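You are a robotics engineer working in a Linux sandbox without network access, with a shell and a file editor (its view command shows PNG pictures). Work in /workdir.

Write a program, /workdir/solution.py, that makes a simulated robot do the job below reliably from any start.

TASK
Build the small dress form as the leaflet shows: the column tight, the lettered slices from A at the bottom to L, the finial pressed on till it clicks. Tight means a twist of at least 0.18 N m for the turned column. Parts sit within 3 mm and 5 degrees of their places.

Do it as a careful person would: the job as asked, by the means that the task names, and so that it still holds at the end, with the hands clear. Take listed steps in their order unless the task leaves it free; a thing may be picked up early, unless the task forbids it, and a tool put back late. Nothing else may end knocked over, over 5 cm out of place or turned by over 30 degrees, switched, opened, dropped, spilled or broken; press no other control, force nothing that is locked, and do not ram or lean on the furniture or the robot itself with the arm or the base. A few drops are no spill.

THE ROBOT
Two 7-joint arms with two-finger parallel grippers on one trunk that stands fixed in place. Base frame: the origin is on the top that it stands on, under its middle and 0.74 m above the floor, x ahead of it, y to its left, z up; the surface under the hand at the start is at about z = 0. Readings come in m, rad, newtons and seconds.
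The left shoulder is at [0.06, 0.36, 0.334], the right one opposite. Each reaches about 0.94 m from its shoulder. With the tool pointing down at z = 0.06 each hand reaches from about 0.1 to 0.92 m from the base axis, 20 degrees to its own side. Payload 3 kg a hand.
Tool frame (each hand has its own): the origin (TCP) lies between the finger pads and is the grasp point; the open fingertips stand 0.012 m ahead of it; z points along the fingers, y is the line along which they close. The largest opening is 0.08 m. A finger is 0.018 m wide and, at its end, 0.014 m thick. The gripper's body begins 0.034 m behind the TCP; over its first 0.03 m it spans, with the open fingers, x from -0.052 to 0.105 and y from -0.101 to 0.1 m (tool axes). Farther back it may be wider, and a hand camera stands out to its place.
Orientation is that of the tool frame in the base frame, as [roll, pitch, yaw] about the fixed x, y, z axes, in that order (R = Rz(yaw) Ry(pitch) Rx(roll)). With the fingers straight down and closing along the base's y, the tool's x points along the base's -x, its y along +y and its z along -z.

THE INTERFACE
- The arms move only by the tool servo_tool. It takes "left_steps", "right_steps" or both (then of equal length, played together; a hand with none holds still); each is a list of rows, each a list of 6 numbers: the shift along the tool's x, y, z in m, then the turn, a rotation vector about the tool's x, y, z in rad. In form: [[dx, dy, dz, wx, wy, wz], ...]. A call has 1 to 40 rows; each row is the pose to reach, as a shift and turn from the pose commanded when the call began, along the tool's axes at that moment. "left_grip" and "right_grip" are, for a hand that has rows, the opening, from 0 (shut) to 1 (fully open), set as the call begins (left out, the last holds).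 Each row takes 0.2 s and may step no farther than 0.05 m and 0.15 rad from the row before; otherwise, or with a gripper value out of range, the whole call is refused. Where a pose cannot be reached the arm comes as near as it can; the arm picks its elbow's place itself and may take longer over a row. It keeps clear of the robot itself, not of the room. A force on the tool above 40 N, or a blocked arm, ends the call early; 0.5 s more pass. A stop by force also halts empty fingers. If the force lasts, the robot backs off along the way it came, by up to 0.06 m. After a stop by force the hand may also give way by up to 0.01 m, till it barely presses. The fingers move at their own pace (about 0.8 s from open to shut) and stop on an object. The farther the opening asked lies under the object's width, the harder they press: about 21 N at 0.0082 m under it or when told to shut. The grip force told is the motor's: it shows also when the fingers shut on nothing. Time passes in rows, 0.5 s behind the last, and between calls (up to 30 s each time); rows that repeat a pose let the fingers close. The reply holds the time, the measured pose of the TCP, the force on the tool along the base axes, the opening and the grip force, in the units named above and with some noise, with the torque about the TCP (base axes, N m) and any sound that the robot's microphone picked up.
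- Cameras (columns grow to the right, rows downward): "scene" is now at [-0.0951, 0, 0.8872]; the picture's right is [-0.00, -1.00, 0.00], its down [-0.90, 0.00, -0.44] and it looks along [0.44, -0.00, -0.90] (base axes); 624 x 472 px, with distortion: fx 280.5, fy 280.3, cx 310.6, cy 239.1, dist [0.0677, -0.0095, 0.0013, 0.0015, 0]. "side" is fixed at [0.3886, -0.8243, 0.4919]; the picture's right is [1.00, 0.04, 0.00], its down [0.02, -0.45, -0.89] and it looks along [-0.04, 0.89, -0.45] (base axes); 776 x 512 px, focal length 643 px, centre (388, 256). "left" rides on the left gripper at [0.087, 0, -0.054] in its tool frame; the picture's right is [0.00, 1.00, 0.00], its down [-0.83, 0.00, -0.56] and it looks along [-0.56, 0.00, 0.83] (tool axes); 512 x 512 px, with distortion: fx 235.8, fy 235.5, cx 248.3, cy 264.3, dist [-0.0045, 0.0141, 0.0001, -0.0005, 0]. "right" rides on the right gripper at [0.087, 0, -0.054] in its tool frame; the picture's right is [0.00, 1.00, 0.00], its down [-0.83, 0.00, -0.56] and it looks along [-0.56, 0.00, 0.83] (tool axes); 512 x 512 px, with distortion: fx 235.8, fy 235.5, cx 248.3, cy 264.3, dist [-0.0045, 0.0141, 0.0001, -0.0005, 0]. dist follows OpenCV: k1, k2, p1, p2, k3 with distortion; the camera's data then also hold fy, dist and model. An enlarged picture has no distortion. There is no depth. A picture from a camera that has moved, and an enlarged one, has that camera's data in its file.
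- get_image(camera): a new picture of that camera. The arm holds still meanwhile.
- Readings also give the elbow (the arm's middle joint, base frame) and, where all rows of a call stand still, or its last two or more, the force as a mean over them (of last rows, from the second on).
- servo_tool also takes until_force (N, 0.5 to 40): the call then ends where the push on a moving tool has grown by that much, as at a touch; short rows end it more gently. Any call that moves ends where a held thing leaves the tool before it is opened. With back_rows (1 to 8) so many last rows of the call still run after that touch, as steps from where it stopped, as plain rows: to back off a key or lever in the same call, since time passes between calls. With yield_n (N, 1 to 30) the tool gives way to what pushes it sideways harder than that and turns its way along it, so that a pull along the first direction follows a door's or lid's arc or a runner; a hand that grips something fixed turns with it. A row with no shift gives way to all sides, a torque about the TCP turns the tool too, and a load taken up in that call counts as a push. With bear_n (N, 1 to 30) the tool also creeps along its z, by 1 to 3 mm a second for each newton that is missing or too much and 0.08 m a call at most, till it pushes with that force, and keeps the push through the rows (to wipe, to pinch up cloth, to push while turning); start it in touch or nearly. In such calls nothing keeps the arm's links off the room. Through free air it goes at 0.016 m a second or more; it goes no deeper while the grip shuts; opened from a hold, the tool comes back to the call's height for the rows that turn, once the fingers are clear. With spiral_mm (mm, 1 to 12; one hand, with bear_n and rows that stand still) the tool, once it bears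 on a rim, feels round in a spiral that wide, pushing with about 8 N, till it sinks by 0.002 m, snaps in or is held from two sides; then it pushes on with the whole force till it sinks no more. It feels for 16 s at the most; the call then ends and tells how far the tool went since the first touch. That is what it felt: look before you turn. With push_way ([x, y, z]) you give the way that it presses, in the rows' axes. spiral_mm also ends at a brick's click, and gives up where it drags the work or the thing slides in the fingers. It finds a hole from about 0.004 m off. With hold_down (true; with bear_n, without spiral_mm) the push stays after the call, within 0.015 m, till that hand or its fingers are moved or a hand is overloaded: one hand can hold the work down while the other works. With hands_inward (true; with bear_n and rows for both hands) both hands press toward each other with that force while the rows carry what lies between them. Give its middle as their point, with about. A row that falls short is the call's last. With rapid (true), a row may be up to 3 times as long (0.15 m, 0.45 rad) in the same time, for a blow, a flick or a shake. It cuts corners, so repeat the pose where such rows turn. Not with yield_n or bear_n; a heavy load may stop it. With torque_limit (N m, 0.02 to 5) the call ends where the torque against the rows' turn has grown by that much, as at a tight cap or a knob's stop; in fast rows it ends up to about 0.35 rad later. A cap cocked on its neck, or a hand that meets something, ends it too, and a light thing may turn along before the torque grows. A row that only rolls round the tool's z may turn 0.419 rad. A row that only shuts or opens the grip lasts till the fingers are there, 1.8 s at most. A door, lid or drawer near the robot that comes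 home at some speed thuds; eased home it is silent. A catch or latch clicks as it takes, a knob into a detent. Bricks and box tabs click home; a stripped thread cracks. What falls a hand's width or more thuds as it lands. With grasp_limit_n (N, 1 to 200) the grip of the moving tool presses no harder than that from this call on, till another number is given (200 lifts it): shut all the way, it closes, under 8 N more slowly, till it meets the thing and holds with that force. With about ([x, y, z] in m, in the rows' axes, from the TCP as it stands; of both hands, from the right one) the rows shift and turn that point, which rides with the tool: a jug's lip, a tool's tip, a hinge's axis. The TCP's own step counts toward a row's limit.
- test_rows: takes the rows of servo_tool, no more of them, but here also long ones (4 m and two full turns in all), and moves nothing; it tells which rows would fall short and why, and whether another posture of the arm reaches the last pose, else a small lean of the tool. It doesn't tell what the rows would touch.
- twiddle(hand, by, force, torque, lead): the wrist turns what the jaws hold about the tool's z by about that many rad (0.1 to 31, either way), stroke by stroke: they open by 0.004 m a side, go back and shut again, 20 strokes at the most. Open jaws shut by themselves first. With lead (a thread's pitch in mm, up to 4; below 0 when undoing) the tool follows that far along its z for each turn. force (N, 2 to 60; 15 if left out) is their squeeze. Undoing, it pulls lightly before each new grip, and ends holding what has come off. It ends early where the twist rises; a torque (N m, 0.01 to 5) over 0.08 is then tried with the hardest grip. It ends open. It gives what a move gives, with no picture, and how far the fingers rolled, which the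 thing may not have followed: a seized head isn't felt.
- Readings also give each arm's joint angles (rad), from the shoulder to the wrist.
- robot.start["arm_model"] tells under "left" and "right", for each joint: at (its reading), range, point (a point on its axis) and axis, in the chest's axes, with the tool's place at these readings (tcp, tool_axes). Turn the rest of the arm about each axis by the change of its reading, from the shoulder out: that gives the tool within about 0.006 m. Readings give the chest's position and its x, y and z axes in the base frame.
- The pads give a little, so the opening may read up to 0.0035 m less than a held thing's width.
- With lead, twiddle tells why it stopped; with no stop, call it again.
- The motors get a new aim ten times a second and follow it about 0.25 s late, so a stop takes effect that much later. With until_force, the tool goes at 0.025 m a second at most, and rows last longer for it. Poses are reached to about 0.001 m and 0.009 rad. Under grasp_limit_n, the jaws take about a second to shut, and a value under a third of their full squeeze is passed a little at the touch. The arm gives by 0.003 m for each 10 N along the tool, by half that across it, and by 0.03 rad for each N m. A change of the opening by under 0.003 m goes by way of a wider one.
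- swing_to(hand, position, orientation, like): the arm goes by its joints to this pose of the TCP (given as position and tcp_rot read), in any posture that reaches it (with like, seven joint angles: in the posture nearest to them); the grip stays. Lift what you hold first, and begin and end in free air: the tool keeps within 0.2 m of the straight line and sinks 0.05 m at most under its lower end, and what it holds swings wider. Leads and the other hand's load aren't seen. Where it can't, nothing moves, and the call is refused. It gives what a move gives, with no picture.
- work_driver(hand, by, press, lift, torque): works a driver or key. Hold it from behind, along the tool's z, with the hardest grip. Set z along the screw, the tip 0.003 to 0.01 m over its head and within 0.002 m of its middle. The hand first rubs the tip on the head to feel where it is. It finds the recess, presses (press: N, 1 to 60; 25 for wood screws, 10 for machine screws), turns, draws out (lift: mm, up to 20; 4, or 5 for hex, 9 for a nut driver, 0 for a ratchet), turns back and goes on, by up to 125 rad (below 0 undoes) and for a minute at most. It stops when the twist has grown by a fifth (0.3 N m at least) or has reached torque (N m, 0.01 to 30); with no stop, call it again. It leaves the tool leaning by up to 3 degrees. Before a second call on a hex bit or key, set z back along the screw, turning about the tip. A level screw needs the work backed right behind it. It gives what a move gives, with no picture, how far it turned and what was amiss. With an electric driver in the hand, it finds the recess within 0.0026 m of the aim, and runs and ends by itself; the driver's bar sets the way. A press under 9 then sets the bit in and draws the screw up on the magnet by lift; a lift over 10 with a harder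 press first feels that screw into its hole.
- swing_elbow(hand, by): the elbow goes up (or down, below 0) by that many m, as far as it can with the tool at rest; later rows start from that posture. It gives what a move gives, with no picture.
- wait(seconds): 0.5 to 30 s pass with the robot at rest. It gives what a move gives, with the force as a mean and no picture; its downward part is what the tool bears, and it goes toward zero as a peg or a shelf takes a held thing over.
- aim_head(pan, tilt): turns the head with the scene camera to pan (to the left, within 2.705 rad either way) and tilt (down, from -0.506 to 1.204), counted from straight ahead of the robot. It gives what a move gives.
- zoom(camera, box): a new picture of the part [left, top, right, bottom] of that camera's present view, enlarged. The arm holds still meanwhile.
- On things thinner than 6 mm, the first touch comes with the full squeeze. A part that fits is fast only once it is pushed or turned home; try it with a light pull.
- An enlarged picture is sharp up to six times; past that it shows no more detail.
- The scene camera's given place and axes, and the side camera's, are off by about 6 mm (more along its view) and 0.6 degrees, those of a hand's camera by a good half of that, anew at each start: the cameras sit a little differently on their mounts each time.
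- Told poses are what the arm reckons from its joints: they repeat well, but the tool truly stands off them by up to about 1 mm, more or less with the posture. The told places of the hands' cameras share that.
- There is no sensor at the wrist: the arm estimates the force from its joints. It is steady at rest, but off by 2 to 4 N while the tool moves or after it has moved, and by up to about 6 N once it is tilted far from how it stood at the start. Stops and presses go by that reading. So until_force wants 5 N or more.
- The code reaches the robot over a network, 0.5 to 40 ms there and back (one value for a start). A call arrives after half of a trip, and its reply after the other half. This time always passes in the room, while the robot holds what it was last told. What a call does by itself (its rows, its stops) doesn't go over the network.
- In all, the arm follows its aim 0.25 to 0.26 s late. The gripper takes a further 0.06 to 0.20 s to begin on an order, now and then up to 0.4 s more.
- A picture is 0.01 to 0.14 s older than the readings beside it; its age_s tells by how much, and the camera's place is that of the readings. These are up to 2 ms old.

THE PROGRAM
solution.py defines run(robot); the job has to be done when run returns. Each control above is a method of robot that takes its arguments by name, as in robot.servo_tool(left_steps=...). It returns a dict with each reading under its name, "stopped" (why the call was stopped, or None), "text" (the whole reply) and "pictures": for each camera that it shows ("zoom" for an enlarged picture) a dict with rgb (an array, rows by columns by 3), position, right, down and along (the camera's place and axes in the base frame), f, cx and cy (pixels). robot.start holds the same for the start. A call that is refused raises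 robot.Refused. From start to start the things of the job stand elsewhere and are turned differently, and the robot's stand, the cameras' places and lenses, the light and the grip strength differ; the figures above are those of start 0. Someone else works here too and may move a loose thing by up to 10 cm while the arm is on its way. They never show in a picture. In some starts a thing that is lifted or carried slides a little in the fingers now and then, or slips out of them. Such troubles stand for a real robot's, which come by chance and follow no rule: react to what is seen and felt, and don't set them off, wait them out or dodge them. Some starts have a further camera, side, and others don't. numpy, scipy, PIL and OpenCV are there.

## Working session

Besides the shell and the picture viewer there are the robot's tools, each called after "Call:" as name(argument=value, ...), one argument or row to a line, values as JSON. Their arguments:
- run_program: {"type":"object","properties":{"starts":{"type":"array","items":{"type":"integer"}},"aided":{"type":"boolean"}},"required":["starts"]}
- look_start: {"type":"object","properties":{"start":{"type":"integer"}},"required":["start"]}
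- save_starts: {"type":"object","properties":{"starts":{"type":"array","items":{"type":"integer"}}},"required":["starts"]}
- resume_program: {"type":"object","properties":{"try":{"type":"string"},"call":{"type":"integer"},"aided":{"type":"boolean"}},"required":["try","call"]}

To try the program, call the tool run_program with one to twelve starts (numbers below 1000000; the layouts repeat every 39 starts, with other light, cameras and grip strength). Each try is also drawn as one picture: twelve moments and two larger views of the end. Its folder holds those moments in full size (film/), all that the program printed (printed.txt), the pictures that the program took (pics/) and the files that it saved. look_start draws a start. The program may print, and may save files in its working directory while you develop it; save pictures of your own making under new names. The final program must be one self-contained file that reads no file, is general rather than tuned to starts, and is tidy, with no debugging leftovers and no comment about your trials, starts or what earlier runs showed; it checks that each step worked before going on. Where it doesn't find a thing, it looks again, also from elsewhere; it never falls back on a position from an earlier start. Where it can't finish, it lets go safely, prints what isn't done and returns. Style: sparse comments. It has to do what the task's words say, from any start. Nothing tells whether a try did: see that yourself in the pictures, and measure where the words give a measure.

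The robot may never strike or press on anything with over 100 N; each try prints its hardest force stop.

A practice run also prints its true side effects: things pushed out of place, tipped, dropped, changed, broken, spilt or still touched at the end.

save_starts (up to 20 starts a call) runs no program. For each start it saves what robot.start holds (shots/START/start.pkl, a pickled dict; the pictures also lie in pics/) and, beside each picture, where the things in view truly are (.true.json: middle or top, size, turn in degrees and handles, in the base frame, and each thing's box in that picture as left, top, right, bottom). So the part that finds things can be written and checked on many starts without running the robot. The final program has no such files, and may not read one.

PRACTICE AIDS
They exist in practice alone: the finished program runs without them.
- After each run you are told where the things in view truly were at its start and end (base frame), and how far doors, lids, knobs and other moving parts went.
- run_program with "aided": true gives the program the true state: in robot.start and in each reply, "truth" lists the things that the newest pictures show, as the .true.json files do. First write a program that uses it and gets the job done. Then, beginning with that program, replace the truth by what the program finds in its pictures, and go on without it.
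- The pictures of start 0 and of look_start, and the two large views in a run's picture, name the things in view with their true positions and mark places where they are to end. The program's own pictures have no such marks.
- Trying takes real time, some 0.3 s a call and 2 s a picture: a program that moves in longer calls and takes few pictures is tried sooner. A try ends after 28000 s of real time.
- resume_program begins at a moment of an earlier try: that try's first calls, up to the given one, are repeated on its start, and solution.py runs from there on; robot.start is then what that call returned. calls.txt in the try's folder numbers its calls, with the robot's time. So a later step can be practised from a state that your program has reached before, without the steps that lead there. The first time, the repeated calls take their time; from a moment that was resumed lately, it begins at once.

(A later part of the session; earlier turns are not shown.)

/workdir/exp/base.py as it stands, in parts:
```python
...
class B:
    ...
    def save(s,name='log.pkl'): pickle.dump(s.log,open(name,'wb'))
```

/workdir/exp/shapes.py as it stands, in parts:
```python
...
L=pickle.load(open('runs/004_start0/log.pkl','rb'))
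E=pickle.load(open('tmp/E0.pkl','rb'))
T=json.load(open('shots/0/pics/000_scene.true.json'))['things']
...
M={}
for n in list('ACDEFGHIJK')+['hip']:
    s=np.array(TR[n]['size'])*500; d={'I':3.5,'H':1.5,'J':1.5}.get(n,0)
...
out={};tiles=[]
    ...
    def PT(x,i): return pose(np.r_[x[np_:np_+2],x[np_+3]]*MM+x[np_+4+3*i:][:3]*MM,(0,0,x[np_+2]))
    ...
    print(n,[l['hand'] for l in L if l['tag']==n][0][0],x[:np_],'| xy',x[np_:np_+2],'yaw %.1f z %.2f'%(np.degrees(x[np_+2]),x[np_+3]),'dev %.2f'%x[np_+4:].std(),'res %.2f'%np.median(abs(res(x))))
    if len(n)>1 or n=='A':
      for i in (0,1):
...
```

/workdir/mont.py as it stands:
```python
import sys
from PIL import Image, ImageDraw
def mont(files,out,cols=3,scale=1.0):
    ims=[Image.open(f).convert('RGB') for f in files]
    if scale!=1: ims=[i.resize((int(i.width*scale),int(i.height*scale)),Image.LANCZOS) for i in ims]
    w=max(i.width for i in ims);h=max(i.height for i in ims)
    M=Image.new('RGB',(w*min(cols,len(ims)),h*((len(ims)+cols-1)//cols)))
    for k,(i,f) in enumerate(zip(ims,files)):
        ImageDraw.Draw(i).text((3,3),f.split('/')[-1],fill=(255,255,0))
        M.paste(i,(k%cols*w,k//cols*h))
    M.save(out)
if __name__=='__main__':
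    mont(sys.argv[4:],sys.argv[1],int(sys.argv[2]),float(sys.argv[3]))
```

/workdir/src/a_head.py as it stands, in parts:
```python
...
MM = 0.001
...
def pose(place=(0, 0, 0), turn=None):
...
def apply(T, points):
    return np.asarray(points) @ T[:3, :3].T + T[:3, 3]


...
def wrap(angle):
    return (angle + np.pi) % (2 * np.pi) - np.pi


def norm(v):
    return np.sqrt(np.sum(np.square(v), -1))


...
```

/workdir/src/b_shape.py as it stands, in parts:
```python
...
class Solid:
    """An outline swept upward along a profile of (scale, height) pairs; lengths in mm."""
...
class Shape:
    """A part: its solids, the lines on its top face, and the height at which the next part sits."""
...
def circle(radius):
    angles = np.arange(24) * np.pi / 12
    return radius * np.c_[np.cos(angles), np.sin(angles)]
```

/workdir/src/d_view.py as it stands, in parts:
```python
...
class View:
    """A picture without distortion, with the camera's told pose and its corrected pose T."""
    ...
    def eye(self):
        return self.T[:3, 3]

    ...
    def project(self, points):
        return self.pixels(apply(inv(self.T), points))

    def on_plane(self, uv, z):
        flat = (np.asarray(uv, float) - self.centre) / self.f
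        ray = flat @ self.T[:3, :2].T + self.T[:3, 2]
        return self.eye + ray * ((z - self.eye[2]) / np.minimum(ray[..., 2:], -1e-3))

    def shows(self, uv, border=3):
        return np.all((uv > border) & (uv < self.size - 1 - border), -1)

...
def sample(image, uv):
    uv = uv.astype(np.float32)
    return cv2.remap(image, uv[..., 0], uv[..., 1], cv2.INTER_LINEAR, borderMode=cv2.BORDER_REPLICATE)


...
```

```bash
cd /workdir; d=$(ls -d runs/* | tail -1); ls $d/pics | grep png | tr '\n' ' '; grep -vE "^(chest|head|left_elbow|right_elbow)" $d/printed.txt | sed 's/  */ /g' | cut -c1-600 | tail -n +8 | head -100
```

```text
000_left.png 000_right.png 000_scene.png 000_side.png 002_zoom.png 004_zoom.png 008_zoom.png 011_zoom.png 013_zoom.png 017_zoom.png 019_zoom.png 022_zoom.png 024_zoom.png 025_zoom.png 038_zoom.png 043_zoom.png 056_zoom.png 061_zoom.png 064_zoom.png 067_zoom.png 070_zoom.png 073_zoom.png t22.8 left [0.2995 0.0498 0.2005] err [-0.5 -0.2 0.5] [-1. -0. -0.] F [1.1, 1.0, -1.4] [-0.14, 0.04, -0.04] gap 0.0801 0.1 real 2.8
t24.6 left [ 0.2494 -0.1505 0.15 ] err [-0.6 -0.5 0. ] [0. 0. 0.] F [0.5, 1.4, -0.1] [-0.2, 0.1, -0.05] gap 0.0801 0.1 real 1.5
t25.9 left [ 0.2006 -0.2 0.1105] err [0.6 0. 0.5] [-2. 2. 3.] F [-0.4, 2.4, -0.9] [-0.34, -0.06, 0.01] gap 0.0801 0.0 real 1.0
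t28.0 left [ 0.1699 -0.2 0.1002] err [-0.1 0. 0.2] [-1. -2. -2.] F [2.0, 0.4, 0.4] [0.01, 0.15, 0.07] gap 0.0801 0.0 real 1.7
{'stopped': None, 'text': 'left hand would fall short: row 1, 2, 3 (row 1: the arm would meet the other arm; short by 0.026 m and 0.209 rad; no clear posture reaches the last pose from here)', 'left hand would fall short': 'row 1, 2, 3 (row 1: the arm would meet the other arm; short by 0.026 m and 0.209 rad; no clear posture reaches the last pose from here)', 'pictures': {}} 0.3890202045440674
{'stopped': None, 'text': 'left hand would fall short: row 1 (row 1: the arm would meet the other arm; short by 0.012 m and 0.0 rad; no clear posture reaches the last pose from here; it does with the tool turned by [-0.209, 0.157, 0.0] rad about the base axes)', 'left hand would fall short': 'row 1 (row 1: the arm would meet the other arm; short by 0.012 m and 0.0 rad; no clear posture reaches the last pose from here; it does with the tool turned by [-0.209, 0.157, 0.0] rad about the base axes)', 'pictures': {}}
t30.4 left [0.2994 0.0505 0.15 ] err [-0.6 0.5 0. ] [-6. 0. 0.] F [-0.3, -1.4, 1.3] [0.15, -0.08, -0.06] gap 0.0801 0.0 real 2.2
t32.3 left [0.1485 0.0335 0.035 ] err [-0.3 0.1 0. ] [ 2. -2. -1.] F [0.4, 0.3, 0.2] [-0.12, -0.03, 0.09] gap 0.0479 0.2 real 1.9
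t33.0 left [0.1489 0.0336 0.0352] err [-0.2 0.3 0.2] [ 2. -5. -2.] F [-0.4, 1.1, 0.2] [-0.18, -0.14, 0.04] gap 0.0479 0.1 real 1.7
t33.8 left [0.1489 0.0336 0.0352] err [-0.1 0.4 0.4] [ 2. 0. -4.] F [1.6, 1.1, -0.9] [-0.17, 0.12, -0.03] gap 0.0479 0.1 real 0.9
t34.5 left [0.1494 0.0326 0.0352] err [ 0.5 -0.4 0.6] [ 1. -1. -3.] F [1.4, 1.3, -1.1] [-0.27, 0.08, -0.07] gap 0.0479 0.1 real 0.8
t35.6 left [0.1486 0.0333 0.0148] err [-0.2 -0.1 0.8] [-2. -3. -2.] F [2.0, 1.2, 1.9] [-0.12, 0.15, -0.08] gap 0.0479 0.0 real 1.1
t36.3 left [0.1489 0.033 0.0145] err [-0.1 -0.5 1.3] [ -4. -11. -3.] F [-0.8, 1.0, 2.1] [-0.21, -0.16, -0.08] gap 0.0479 0.1 real 0.8
t37.4 left [0.1494 0.0331 0.0152] err [ 0.4 -0.4 2. ] [-3. -4. 2.] F [-1.0, 1.3, 2.0] [-0.41, -0.21, -0.14] gap 0.0 16.1 real 1.5
t40.1 left [0.3866 0.033 0.0647] err [0.5 0.1 0.7] [3. 5. 4.] F [0.0, 0.6, 0.7] [-0.1, 0.02, 0.16] gap 0.0 16.2 real 2.4
t40.8 left [0.3854 0.0329 0.0636] err [-0.2 0.1 0.3] [-4. -1. -2.] F [1.0, -0.7, -0.8] [0.14, 0.07, 0.12] gap 0.0 16.5 real 0.8
t41.5 left [0.3859 0.0331 0.0639] err [-0.4 0.3 0.2] [-1. 3. -1.] F [0.0, 1.6, 1.0] [-0.18, -0.03, -0.04] gap 0.0 16.6 real 0.8
t42.2 left [0.3859 0.0329 0.0643] err [-0.6 0.3 0.5] [2. 4. 1.] F [0.7, 2.6, 0.0] [-0.26, 0.01, -0.02] gap 0.0 16.1 real 0.7
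t43.7 left [0.3869 0.0316 0.0571] err [ 0.4 -1. 27.3] [1. 4. 1.] F [0.3, 0.3, 0.2] [-0.03, 0.04, 0.03] gap 0.0 16.2 stopped in row 5 (left hand): the force on the tool changed by as much as was asked; the commanded pose now lies on the row's line, as far along as the tool got real 1.8
time: 43.7
left_position: [0.3869, 0.0316, 0.0571]
left_tcp_rot: [-3.14, -0.002, 1.643]
left_contact_force: [0.3, 0.3, 0.2]
left_torque: [-0.03, 0.04, 0.03]
left_finger_gap: 0.0
left_grasp_force: 16.2
left_joint angles: [0.749, 0.333, 0.033, 2.501, -0.037, 0.309, -0.686]
right_position: [0.4502, -0.4502, 0.3503]
right_tcp_rot: [3.136, -0.002, -3.14]
right_contact_force: [-0.3, 0.1, 1.8]
right_torque: [0.04, -0.01, -0.03]
right_finger_gap: 0.0801
right_grasp_force: 0.0
right_joint angles: [-0.354, -0.468, 0.115, 2.494, 0.063, 1.115, -0.281]
left joints allow a turn about the tool's z of: [3.665, -3.491]
stopped in row 5 (left hand): the force on the tool changed by as much as was asked; the commanded pose now lies on the row's line, as far along as the tool got
time: 43.7
left_position: [0.3869, 0.0316, 0.0571]
left_tcp_rot: [-3.14, -0.002, 1.643]
left_contact_force: [0.3, 0.3, 0.2]
left_torque: [-0.03, 0.04, 0.03]
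left_finger_gap: 0.0
left_grasp_force: 16.2
left joints allow a turn about the tool's z of: [3.665, -3.491]
stopped in row 5 (left hand): the force on the tool changed by as much as was asked; the commanded pose now lies on the row's line, as far along as the tool got
t45.0 left [0.3869 0.032 0.0564] err [ 0. 0.4 -0.7] [ 0. -3. -1.] F [1.0, -1.0, 2.0] [0.01, 0.1, -0.01] gap 0.0476 0.1 real 1.7
t48.4 left [0.4185 0.4514 0.2985] err [-1.5 1.4 -1.5] [-7. -5. -2.] F [-0.1, -0.9, -0.3] [0.07, -0.1, 0.11] gap 0.0476 0.0 real 2.4
t52.3 right [ 0.2321 -0.0255 0.082 ] err [-1.5 0.4 2. ] [ 2. 0. -1.] F [0.5, 1.0, 3.8] [-0.05, 0.1, 0.04] gap 0.0479 0.1 real 3.0
t53.0 right [ 0.2345 -0.0253 0.0801] err [-0.6 1. 2.1] [ 5. -0. -5.] F [0.1, 0.8, 3.5] [0.0, 0.06, 0.02] gap 0.0479 0.1 real 1.3
t53.7 right [ 0.2336 -0.0265 0.0799] err [-0.7 0.4 2. ] [ 8. -1. 2.] F [1.0, 1.5, 3.2] [0.0, 0.26, -0.07] gap 0.0479 0.1 real 0.7
t56.2 right [ 0.2326 -0.0248 0.0317] err [-1. 1.1 2.7] [ 3. -1. -1.] F [0.2, 0.4, 0.8] [0.04, -0.04, 0.08] gap 0.0479 0.1 real 2.3
t56.9 right [ 0.2331 -0.0258 0.0285] err [-1.5 1.2 2.2] [ 6. -1. -3.] F [0.2, 0.5, 0.8] [-0.04, 0.05, 0.05] gap 0.0479 0.2 real 0.7
t58.0 right [ 0.2331 -0.0258 0.0285] err [-1.5 1.2 2.2] [ 6. -1. -3.] F [-0.4, 1.0, 0.7] [-0.12, -0.06, -0.02] gap 0.026 20.7 real 1.3
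t60.2 right [0.3854 0.0333 0.0803] err [-0.5 0.7 2.3] [ 3. -1. 1.] F [-0.7, 2.1, 0.9] [-0.16, -0.09, 0.07] gap 0.026 21.5 real 5.2
t60.9 right [0.3849 0.0334 0.0779] err [-1.4 1.4 2.2] [ 6. -1. -1.] F [-0.1, 2.0, 0.7] [0.0, 0.07, 0.0] gap 0.026 21.0 real 1.9
t61.6 right [0.3859 0.0322 0.0779] err [-1.4 1. 2.1] [ 9. -2. -2.] F [-0.7, 2.3, 0.1] [-0.16, -0.07, -0.02] gap 0.026 20.7 real 1.4
t62.3 right [0.3859 0.0324 0.0778] err [-1.3 0.7 1.9] [ 4. -1. -3.] F [-0.9, 2.3, 0.0] [-0.03, -0.04, 0.02] gap 0.026 20.7 real 1.5
t64.6 right [0.3861 0.0323 0.0658] err [-1.1 0.6 9.9] [ 4. -1. -2.] F [-0.2, 0.7, 3.5] [-0.03, 0.02, 0.05] gap 0.0255 20.7 stopped in row 9 (right hand): the force on the tool changed by as much as was asked; the commanded pose now lies on the row's line, as far along as the tool got real 3.6
time: 64.6
left_position: [0.4192, 0.4513, 0.2984]
left_tcp_rot: [-3.14, 0.005, 3.14]
left_contact_force: [0.0, 1.0, 0.0]
left_torque: [-0.19, -0.04, 0.0]
left_finger_gap: 0.0476
left_grasp_force: 0.1
left_joint angles: [0.056, -0.536, -0.298, 2.67, -0.178, 0.991, -0.106]
right_position: [0.3861, 0.0323, 0.0658]
right_tcp_rot: [-3.142, -0.005, -1.571]
right_contact_force: [-0.2, 0.7, 3.5]
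right_torque: [-0.03, 0.02, 0.05]
right_finger_gap: 0.0255
right_grasp_force: 20.7
right_joint angles: [0.311, 0.461, 0.51, 2.325, -0.511, 0.466, -0.33]
right joints allow a turn about the tool's z of: [3.491, -3.665]
stopped in row 9 (right hand): the force on the tool changed by as much as was asked; the commanded pose now lies on the row's line, as far along as the tool got
time: 64.6
right_position: [0.3861, 0.0323, 0.0658]
right_tcp_rot: [-3.142, -0.005, -1.571]
right_contact_force: [-0.2, 0.7, 3.5]
right_torque: [-0.03, 0.02, 0.05]
right_finger_gap: 0.0255
right_grasp_force: 20.7
right joints allow a turn about the tool's z of: [3.491, -3.665]
stopped in row 9 (right hand): the force on the tool changed by as much as was asked; the commanded pose now lies on the row's line, as far along as the tool got
time: 126.5
right_position: [0.3868, 0.0315, 0.0633]
right_tcp_rot: [-3.131, -0.012, 1.565]
right_contact_force: [-0.8, 1.3, 1.3]
right_mean force: [-0.76, 1.17, 1.11]
right_torque: [-0.14, 0.02, -0.03]
right_finger_gap: 0.0406
right_grasp_force: 0.0
fingers rolled: 18.85
strokes: 7
76.41329908370972 ['stopped', 'text', 'time', 'left_position', 'left_tcp_rot', 'left_contact_force', 'left_mean force', 'left_torque', 'left_finger_gap', 'left_grasp_force', 'left_joint angles', 'left_elbow', 'right_position', 'right_tcp_rot', 'right_contact_force', 'right_mean force', 'right_torque', 'right_finger_gap', 'right_grasp_force', 'right_joint angles', 'right_elbow', 'chest position', 'chest axes', 'head pan, tilt', 'fingers rolled', 'strokes', 'truth', 'pictures']
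[{'name': 'form foot', 'centre': [0.386, 0.033, 0.022], 'size': [0.116, 0.116, 0.044], 'yaw': -92.0, 'tilt': 0, 'foot_top_z': [0.0, 0.044]}, {'name': 'column collar', 'centre': [0.141, 0.088, 0.005], 'size': [0.03, 0.03, 0.01], 'yaw': -40.0, 'tilt': 0, 'foot_top_z': [0.0, 0.01]}, {'name': 'hip plate', 'centre': [0.499, 0.021, 0.011], 'size': [0.082, 0.051, 0.021], 'yaw': -99.0, 'tilt': 0, 'foot_top_z': [0.0, 0.021]}, {'name': 'form neck', 'centre': [0.473, 0.362, 0.019], 'size': [0.028, 0.028, 0.038], 'yaw': 3.0, 'tilt': 0, 'foot_top_z': [0.0, 0.038]}]
time: 199.3
right_position: [0.3841, 0.0297, 0.0615]
right_tcp_rot: [3.129, -0.009, -2.62]
right_contact_force: [0.6, 2.1, 0.8]
```

```bash
cd /workdir; d=runs/005_start0; python3 mont.py tmp/a.png 4 0.62 $d/pics/{064,067,070,073}_zoom.png; python3 mont.py tmp/b.png 3 1 $d/pics/{002,004,061,008,011,013,017,025,043}_zoom.png; tail -12 $d/calls.txt
```

```text
49 60.9 s servo_tool
50 61.6 s servo_tool
51 62.3 s servo_tool
52 62.3 s zoom
53 64.6 s servo_tool
54 64.6 s zoom
55 126.5 s twiddle
56 126.5 s zoom
57 199.3 s twiddle
58 199.3 s zoom
59 268.0 s twiddle
60 268.0 s zoom
```

View /workdir/tmp/a.png

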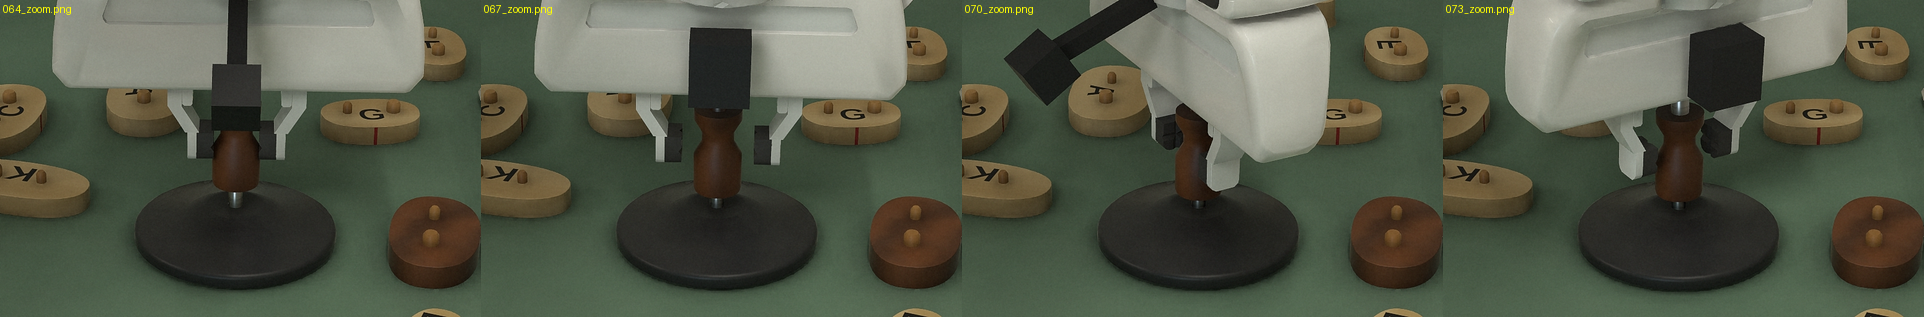

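View /workdir/tmp/b.png

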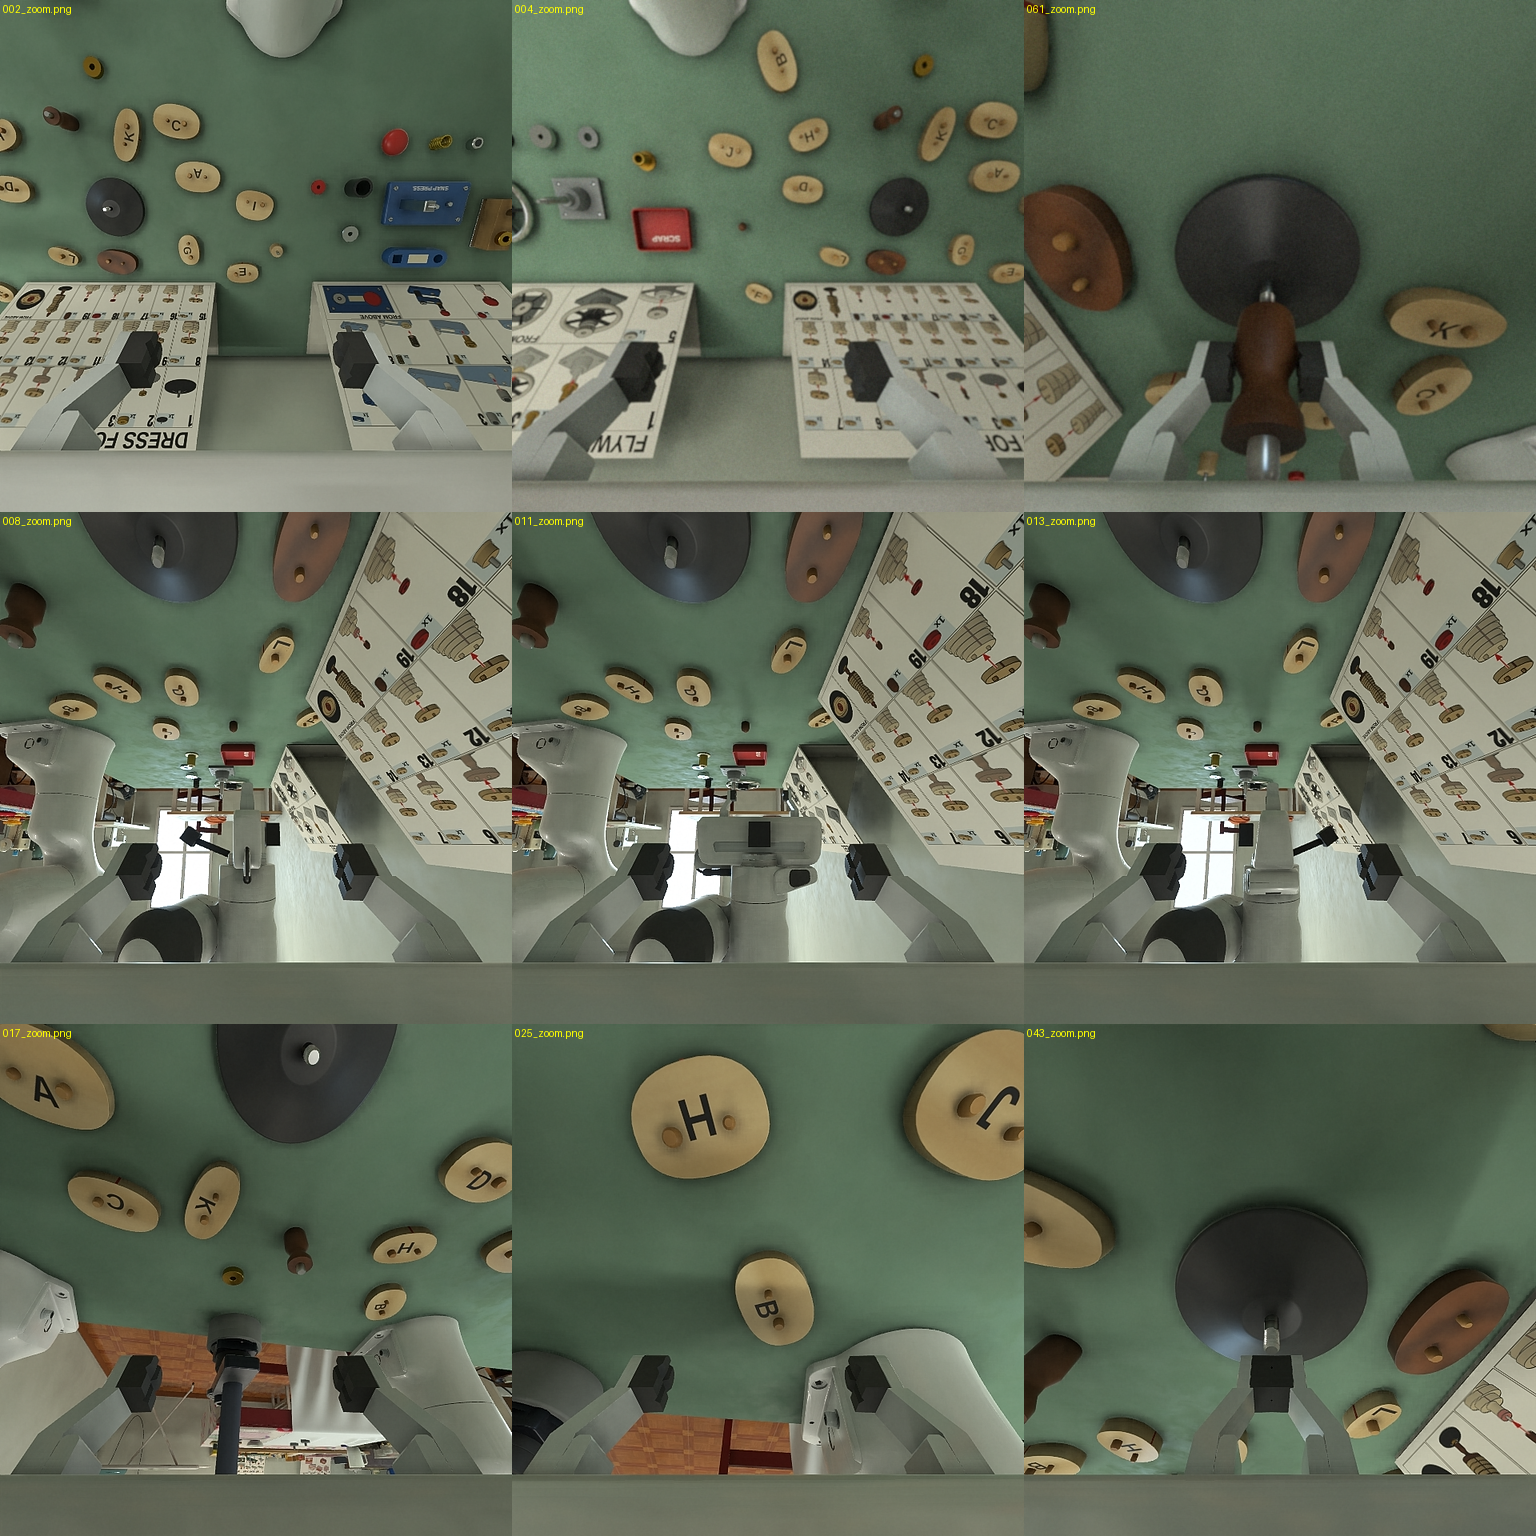

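```bash
cd /workdir; cat > exp/letters.py <<'EOF'
src=open('exp/shapes.py').read()
src=src.replace("E=pickle","L=[l for l in L if l['tag']!='B']+[l for l in pickle.load(open('runs/005_start0/log.pkl','rb')) if l['tag']=='B']\nE=pickle",1).replace("list('ACDEFGHIJK')","list('ABCDEFGHIJK')")
src=src.replace("    if len(n)>1 or n=='A':","""    acc=0
    g=np.arange(-26,14,0.05)*MM; gy=np.arange(-18,14,0.05)*MM; X,Y=np.meshgrid(g,gy)
    for i,v in enumerate(views):
        im=sample(v.rgb[...,0].astype(np.float32),v.project(apply(PT(x,i),np.stack([X,Y,X*0+x[4]*MM],-1))))
        bg=cv2.morphologyEx(cv2.GaussianBlur(im,(0,0),5),cv2.MORPH_CLOSE,np.ones((141,141)))
        acc=np.dstack([acc,im/bg]) if i else (im/bg)[...,None]
    a=np.median(acc,-1); lo=np.percentile(a,1.5); m=(a<(lo+1)/2-0.02).astype(np.uint8)
    nn_,lab,st,_=cv2.connectedComponentsWithStats(m); m=(lab==1+st[1:,4].argmax()).astype(np.uint8)
    cs,_=cv2.findContours(m,cv2.RETR_LIST,cv2.CHAIN_APPROX_NONE); polys=[]
    for c in sorted(cs,key=len,reverse=True):
        if len(c)<100: continue
        ap=cv2.approxPolyDP(c,5.0,True)[:,0]; c=c[:,0].astype(float)
        idx=[int(np.argmin(norm(c-p))) for p in ap]; lines=[]
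        for i0,i1 in zip(idx,idx[1:]+idx[:1]):
            seg=np.roll(c,-i0,0)[:(i1-i0)%len(c)+1]
            if norm(seg[0]-seg[-1])<15: continue
            seg=seg[4:-4]; mu=seg.mean(0); d=np.linalg.svd(seg-mu)[2][0]; lines.append((mu,d,c[i0]))
        P=[]
        for (m0,d0,_),(m1,d1,cn) in zip(lines[-1:]+lines[:-1],lines):
            t=np.linalg.solve(np.c_[d0,-d1]+1e-9,m1-m0); p=m0+d0*t[0]
            if abs(d0@d1)>0.998: continue
            P.append(p if norm(p-cn)<16 else cn)
        polys.append(np.array(P))
    vis=cv2.cvtColor(np.clip(a*220,0,255).astype(np.uint8),cv2.COLOR_GRAY2RGB)
    cv2.polylines(vis,[p.round().astype(np.int32) for p in polys],True,(255,0,0),2)
    tiles.append(Image.fromarray(vis[::-1]).resize((250,200),Image.LANCZOS))
    out[n]=[np.round((p*0.05+[-26,-18])*10).astype(int).ravel().tolist() for p in polys]
    if 0:""")
src=src[:src.index("Mo=")]+"""
Mo=Image.new('RGB',(1500,400))
for k,t in enumerate(tiles): Mo.paste(t,(k%6*250,k//6*200))
Mo.save('tmp/a.png'); pickle.dump(out,open('tmp/letters.pkl','wb'))
"""
exec(src)
EOF
python3 exp/letters.py A B C D E F G H I J K L | grep "^B"
cat > exp/leaf.py <<'EOF'
exec(open('src/a_head.py').read()+open('src/b_shape.py').read()+open('src/d_view.py').read())
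import pickle,json
np.set_printoptions(suppress=True,precision=3)
L=pickle.load(open('runs/005_start0/log.pkl','rb'));E=pickle.load(open('tmp/E0.pkl','rb'))
V=[View(l['pic'],pose(E[l['hand']][:3],E[l['hand']][3:])) for l in L]
def onY(v,uv,y):
    d=v.T[:3,:3]@np.r_[(np.array(uv)-v.centre)/v.f,1]; return v.eye+d*(y-v.eye[1])/d[1]
for v,b,t,bk in((V[0],(214,283),(196,449),(217,355)),(V[0],(313,282),(352,449),(308,354)),(V[1],(785-512,283),(800-512,458),(786-512,355)),(V[1],(693-512,283),(654-512,458),(699-512,355))):
    B=v.on_plane(b,0.002); print('front',B,'top',onY(v,t,B[1]),'back',v.on_plane(bk,0.002))
print('wall',V[0].on_plane((260,355),0),V[1].on_plane((740-512,355),0),'base',V[0].on_plane((283,57),0.0))
c=json.load(open('shots/0/pics/000_side.json'));c['rgb']=np.zeros((512,776,3));S=View(c,np.eye(4))
print('side top',onY(S,(717,181),-0.186),onY(S,(541,377),-0.186),onY(S,(703,386),-0.186))
for uv in((57,232),(193,232),(193,243),(110,290),(180,290),(110,222),(140,222),(22,0),(55,0),(145,312)): print('pole',uv,onY(S,uv,0))
for uv in((237,781),(253,781),(233,808),(264,808),(280,822),(280,846),(179,836),(190,825),(200,835),(232,870),(220,880),(276,880),(245,810)): print('hand',uv,onY(V[2],np.array(uv)-[0,512],-0.25)-[0.45,-.25,.16])
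for uv in((697,817),(821,817),(821,865),(817,880),(812,893),(697,872),(748,821),(770,847),(730,890),(780,910)): print('hand y',uv,onY(V[3],np.array(uv)-[512,512],-0.235)-[0.45,-.25,.16])
EOF
python3 exp/leaf.py
```

```text
B l [43.46 25.91 30.48  2.35 12.66  4.43  2.93  7.16 15.06 -0.    1.14  2.16] | xy [ 144.88 -215.3 ] yaw -154.8 z -1.40 dev 0.12 res 0.15
front [0.552 0.224 0.002] top [0.714 0.224 0.248] back [0.744 0.223 0.002]
front [0.55  0.446 0.002] top [0.699 0.446 0.258] back [0.742 0.449 0.002]
front [ 0.548 -0.193  0.002] top [ 0.703 -0.193  0.261] back [ 0.738 -0.185  0.002]
front [ 0.548 -0.397  0.002] top [ 0.71  -0.397  0.256] back [ 0.738 -0.399  0.002]
wall [0.746 0.33  0.   ] [ 0.74  -0.298 -0.   ] base [0.133 0.362 0.   ]
side top [ 0.702 -0.186  0.264] [ 0.549 -0.186  0.01 ] [ 0.745 -0.186  0.003]
pole (57, 232) [-0.121  0.     0.107]
pole (193, 232) [0.078 0.    0.11 ]
pole (193, 243) [0.075 0.    0.093]
pole (110, 290) [-0.062 -0.     0.012]
pole (180, 290) [0.045 0.    0.014]
pole (110, 222) [-0.04   0.     0.124]
pole (140, 222) [0.003 0.    0.125]
pole (22, 0) [-0.091  0.     0.419]
pole (55, 0) [-0.05   0.     0.419]
pole (145, 312) [-0.015  0.    -0.026]
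hand (237, 781) [-0.017  0.    -0.028]
hand (253, 781) [ 0.011  0.    -0.028]
hand (233, 808) [-0.024  0.     0.019]
hand (264, 808) [0.029 0.    0.019]
hand (280, 822) [0.055 0.    0.043]
hand (280, 846) [0.054 0.    0.081]
hand (179, 836) [-0.112  0.     0.065]
hand (190, 825) [-0.095  0.     0.047]
hand (200, 835) [-0.077  0.     0.063]
hand (232, 870) [-0.024  0.     0.118]
hand (220, 880) [-0.043  0.     0.132]
hand (276, 880) [0.045 0.    0.133]
hand (245, 810) [-0.003  0.     0.023]
hand y (697, 817) [-0.1    0.015  0.035]
hand y (821, 817) [0.101 0.015 0.036]
hand y (821, 865) [0.096 0.015 0.109]
hand y (817, 880) [0.088 0.015 0.13 ]
hand y (812, 893) [0.079 0.015 0.148]
hand y (697, 872) [-0.094  0.015  0.118]
hand y (748, 821) [-0.017  0.015  0.042]
hand y (770, 847) [0.018 0.015 0.082]
hand y (730, 890) [-0.043  0.015  0.144]
hand y (780, 910) [0.031 0.015 0.171]
```

View /workdir/tmp/a.png

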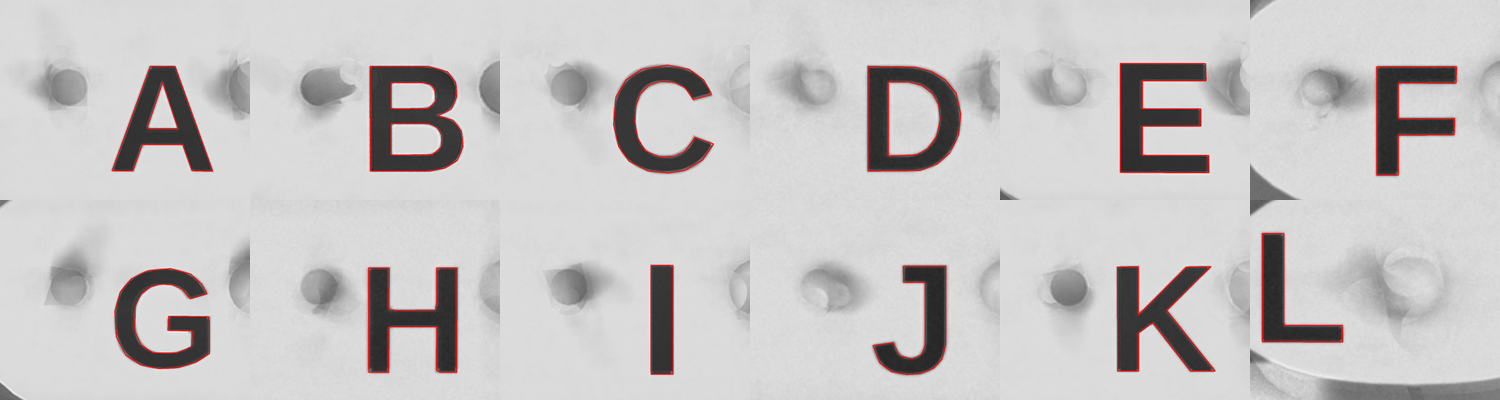

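```bash
cd /workdir
python3 - <<'EOF'
import pickle,textwrap
o=pickle.load(open('/workdir/tmp/letters.pkl','rb'))
s='# Outlines of the printed letters on the slices\' tops: x, y pairs in tenths of a mm.\nLETTERS = {\n'
for k,ps in o.items():
    lines=[]
    for i,p in enumerate(ps):
        t=textwrap.wrap(str(p),105)
        lines.append('\n           '.join(t))
    s+=f'    "{k}": ['+',\n          '.join(lines)+'],\n'
s+='}\n'
s+='''# Half length, depth to the front and depth to the back of the oval plates, in mm.
OVALS = {"hip": (41, 24, 27), "A": (43, 26, 29), "B": (43.5, 26, 30.5), "C": (42, 25.5, 28.5), "D": (38.5, 24, 25),
         "E": (34, 22.5, 21), "F": (30, 21, 18.5), "G": (32, 23, 19.5), "H": (35, 27, 21.5), "I": (37.5, 33, 23),
         "J": (39.5, 29, 24), "K": (44.5, 21.5, 22.5), "L": (31, 15.5, 18)}


def peg(radius, base, top, x=0.0, bevel=1.15):
    return Solid([(radius, base), (radius, top - 1.7 * bevel), (radius - bevel, top)], x=x)


def plate(name):
    top = 13.5 if name == "hip" else 12.5
    pegs = [peg(5, top, top + 9.1)] if name == "L" else [peg(4.47, top, top + 7.2, 15), peg(2.97, top, top + 7.2, -15)]
    return Shape("brown" if name == "hip" else "tan", [Solid([(1, 0), (1, top)], OVALS[name] + (2.36,))] + pegs,
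                 [np.array(line) / 10 for line in LETTERS.get(name, ())])


SHAPES = {
    "foot": Shape("black", [Solid([(57.8, 0), (57.8, 7), (56.8, 8.6), (16, 21.6)]), peg(4, 21.6, 43.7, bevel=1)]),
    "collar": Shape("brass", [Solid([(14.4, 0), (15, 0.6), (15, 9.4), (14.4, 10)])], [circle(4.8)]),
    "column": Shape("brown", [Solid([(13.2, 0), (13.6, 21.4), (9.4, 29.3), (8.4, 34.4), (13.6, 43.6), (13.6, 50)]),
                              peg(5, 50, 60)]),
    "neck": Shape("tan", [Solid([(14, 0), (12.5, 7), (12, 20)]), peg(3, 20, 38, bevel=0.8)]),
    "ring": Shape("red", [Solid([(12.9, 0), (13.5, 0.6), (13.5, 7.4), (12.9, 8)])], [circle(3.7)]),
    "finial": Shape("brown", [Solid([(8.5, 0), (8.5, 12.3), (7, 17.4), (2.4, 22.7)])]),
    **{name: plate(name) for name in OVALS},
}


'''
open('/workdir/src/c_parts.py','w').write(s)
EOF
head -12 src/c_parts.py
cat > exp/col.py <<'EOF'
exec(''.join(open(f'src/{n}.py').read() for n in('a_head','b_shape','c_parts','d_view')))
import pickle,json
np.set_printoptions(suppress=True,precision=2,linewidth=200)
D={}
for s in range(40):
    d=pickle.load(open(f'shots/{s}/start.pkl','rb'))
    for cam in('scene','left','right'):
        p=dict(d['pictures'][cam]);K=np.array([[p['f'],0,p['cx']],[0,p['f'],p['cy']],[0,0,1]]);p['rgb']=cv2.undistort(p['rgb'],K,p['dist'])
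        v=View(p,np.eye(4)); im=np.log(cv2.GaussianBlur(v.rgb.astype(np.float32),(0,0),0.7)+6)
        ab=im[...,[0,2]]-im[...,1:2]; g=-ab.mean(-1); m=(ab.max(-1)<np.percentile(ab.max(-1),18))
        a0=np.median(ab[m],0); l0=np.median(im[...,1][m]); D.setdefault('table'+cam,[]).append(np.r_[a0,l0])
        for t in json.load(open(f'shots/{s}/pics/000_{cam}.true.json'))['things']:
            r={'form foot':.035,'column collar':.009,'form neck':.007}.get(t['name'],0.014)
            if cam=='scene' and r<0.01: continue
            P=np.r_[t['centre'][:2],0.012]+np.c_[circle(r),np.zeros(24)]
            uv=v.project(P)
            if v.shows(uv).all() and (cam=='scene' or uv[:,1].max()<320):
                D.setdefault(t['name']+('S' if cam=='scene' else ''),[]).append(np.r_[np.median(sample(np.ascontiguousarray(ab),uv[None])[0],0)-a0,np.median(sample(np.ascontiguousarray(im[...,1]),uv[None]))-l0])
for k,v in D.items(): print(k,len(v),*np.percentile(v,[3,50,97],axis=0))
L=pickle.load(open('runs/005_start0/log.pkl','rb'))
for i,pts in((0,dict(ring=(322,190),knob=(396,143),col=(68,122),neck=(274,253),collar=(95,73),wall=(260,380),leaf=(200,290),gap=(260,345),gap2=(222,330),base=(283,30),finger=(100,400),pad=(140,360))),(1,dict(fin=(231,227),wall=(230,380),gap=(230,345),gap2=(192,330),side=(181,345),base=(180,30),bush=(137,165)))):
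    im=np.log(cv2.GaussianBlur(L[i]['pic']['rgb'].astype(np.float32),(0,0),0.7)+6);ab=im[...,[0,2]]-im[...,1:2];m=(ab.max(-1)<np.percentile(ab.max(-1),18));a0=np.median(ab[m],0);l0=np.median(im[...,1][m])
    print(a0,*[f'{k}{np.r_[ab[v,u]-a0,im[v,u,1]-l0]}' for k,(u,v) in pts.items()])
    print(np.percentile((ab[20:100,380:500] if i==0 else ab[60:120,20:200]).reshape(-1,2)-a0,[1,50,99],axis=0).T)
EOF
python3 exp/col.py
```

```text
# Outlines of the printed letters on the slices' tops: x, y pairs in tenths of a mm.
LETTERS = {
    "A": [[-81, -134, -20, 33, 20, 34, 80, -134, 47, -134, 32, -91, -32, -92, -47, -134],
          [-25, -66, 25, -66, 0, 8]],
    "B": [[-68, -134, -68, 33, 25, 33, 55, 25, 69, 7, 71, -15, 62, -35, 41, -45, 64, -52, 78, -70, 80, -95, 72,
           -117, 51, -129, 28, -134],
          [-34, -109, 32, -108, 46, -96, 46, -77, 40, -65, 26, -58, -34, -58],
          [-35, -34, 25, -34, 37, -22, 36, -3, 29, 4, 15, 8, -34, 8]],
    "C": [[-24, -134, -54, -119, -71, -95, -78, -60, -75, -16, -59, 12, -33, 29, 8, 35, 42, 29, 66, 12, 79, -12,
           49, -19, 36, -1, 19, 8, -4, 9, -23, 3, -36, -10, -43, -30, -44, -56, -40, -81, -27, -102, -5, -111, 17,
           -111, 35, -103, 52, -80, 81, -91, 64, -116, 35, -133, 9, -137]],
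    "D": [[-71, -134, -72, 33, 4, 32, 30, 26, 52, 12, 69, -9, 77, -42, 73, -77, 59, -105, 39, -123, 12, -133],
tablescene 40 [-0.23 -0.24  4.41] [-0.19 -0.19  4.6 ] [-0.16 -0.13  4.77]
form footS 40 [ 0.17  0.12 -0.84] [ 0.19  0.14 -0.74] [ 0.21  0.15 -0.57]
hip plateS 40 [ 0.48 -0.18 -0.75] [ 0.53 -0.14 -0.52] [ 0.56 -0.05 -0.38]
form sliceS 480 [ 0.2  -0.19 -0.07] [ 0.34 -0.15  0.18] [0.37 0.07 0.45]
tableleft 40 [-0.24 -0.25  4.26] [-0.19 -0.21  4.48] [-0.14 -0.16  4.79]
form slice 238 [ 0.33 -0.21 -0.08] [ 0.36 -0.16  0.22] [ 0.38 -0.11  0.42]
tableright 40 [-0.24 -0.26  4.42] [-0.19 -0.2   4.73] [-0.14 -0.14  4.92]
hip plate 42 [ 0.42 -0.22 -0.72] [ 0.5  -0.04 -0.34] [ 0.6   0.04 -0.07]
form foot 8 [ 0.19  0.14 -0.95] [ 0.19  0.15 -0.67] [ 0.2   0.17 -0.54]
column collar 5 [ 0.36 -0.95 -0.31] [ 0.42 -0.88  0.16] [ 0.45 -0.65  0.9 ]
form neck 6 [ 0.26 -0.13 -0.3 ] [ 0.32 -0.12  0.06] [ 0.34 -0.09  0.25]
[-0.23 -0.22] ring[ 1.2   0.04 -0.83] knob[ 1.29  0.03 -0.8 ] col[ 0.52 -0.22 -1.09] neck[ 0.34 -0.1   0.26] collar[ 0.47 -0.94 -0.13] wall[0.17 0.07 0.14] leaf[ 0.29 -0.02  0.04] gap[ 0.   -0.   -0.37] gap2[-0.02 -0.03 -0.63] base[0.18 0.11 0.33] finger[0.16 0.11 0.01] pad[ 0.21  0.13 -0.58]
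[[-0.02 -0.    0.02]
 [-0.02 -0.    0.01]]
[-0.22 -0.22] fin[ 0.57 -0.12 -0.67] wall[0.17 0.06 0.03] gap[ 0.01  0.01 -0.19] gap2[ 0.01 -0.01 -0.54] side[ 0.21  0.05 -0.33] base[0.17 0.11 0.3 ] bush[ 0.53 -0.95 -0.08]
[[-0.02  0.    0.03]
 [-0.01  0.01  0.03]]
```

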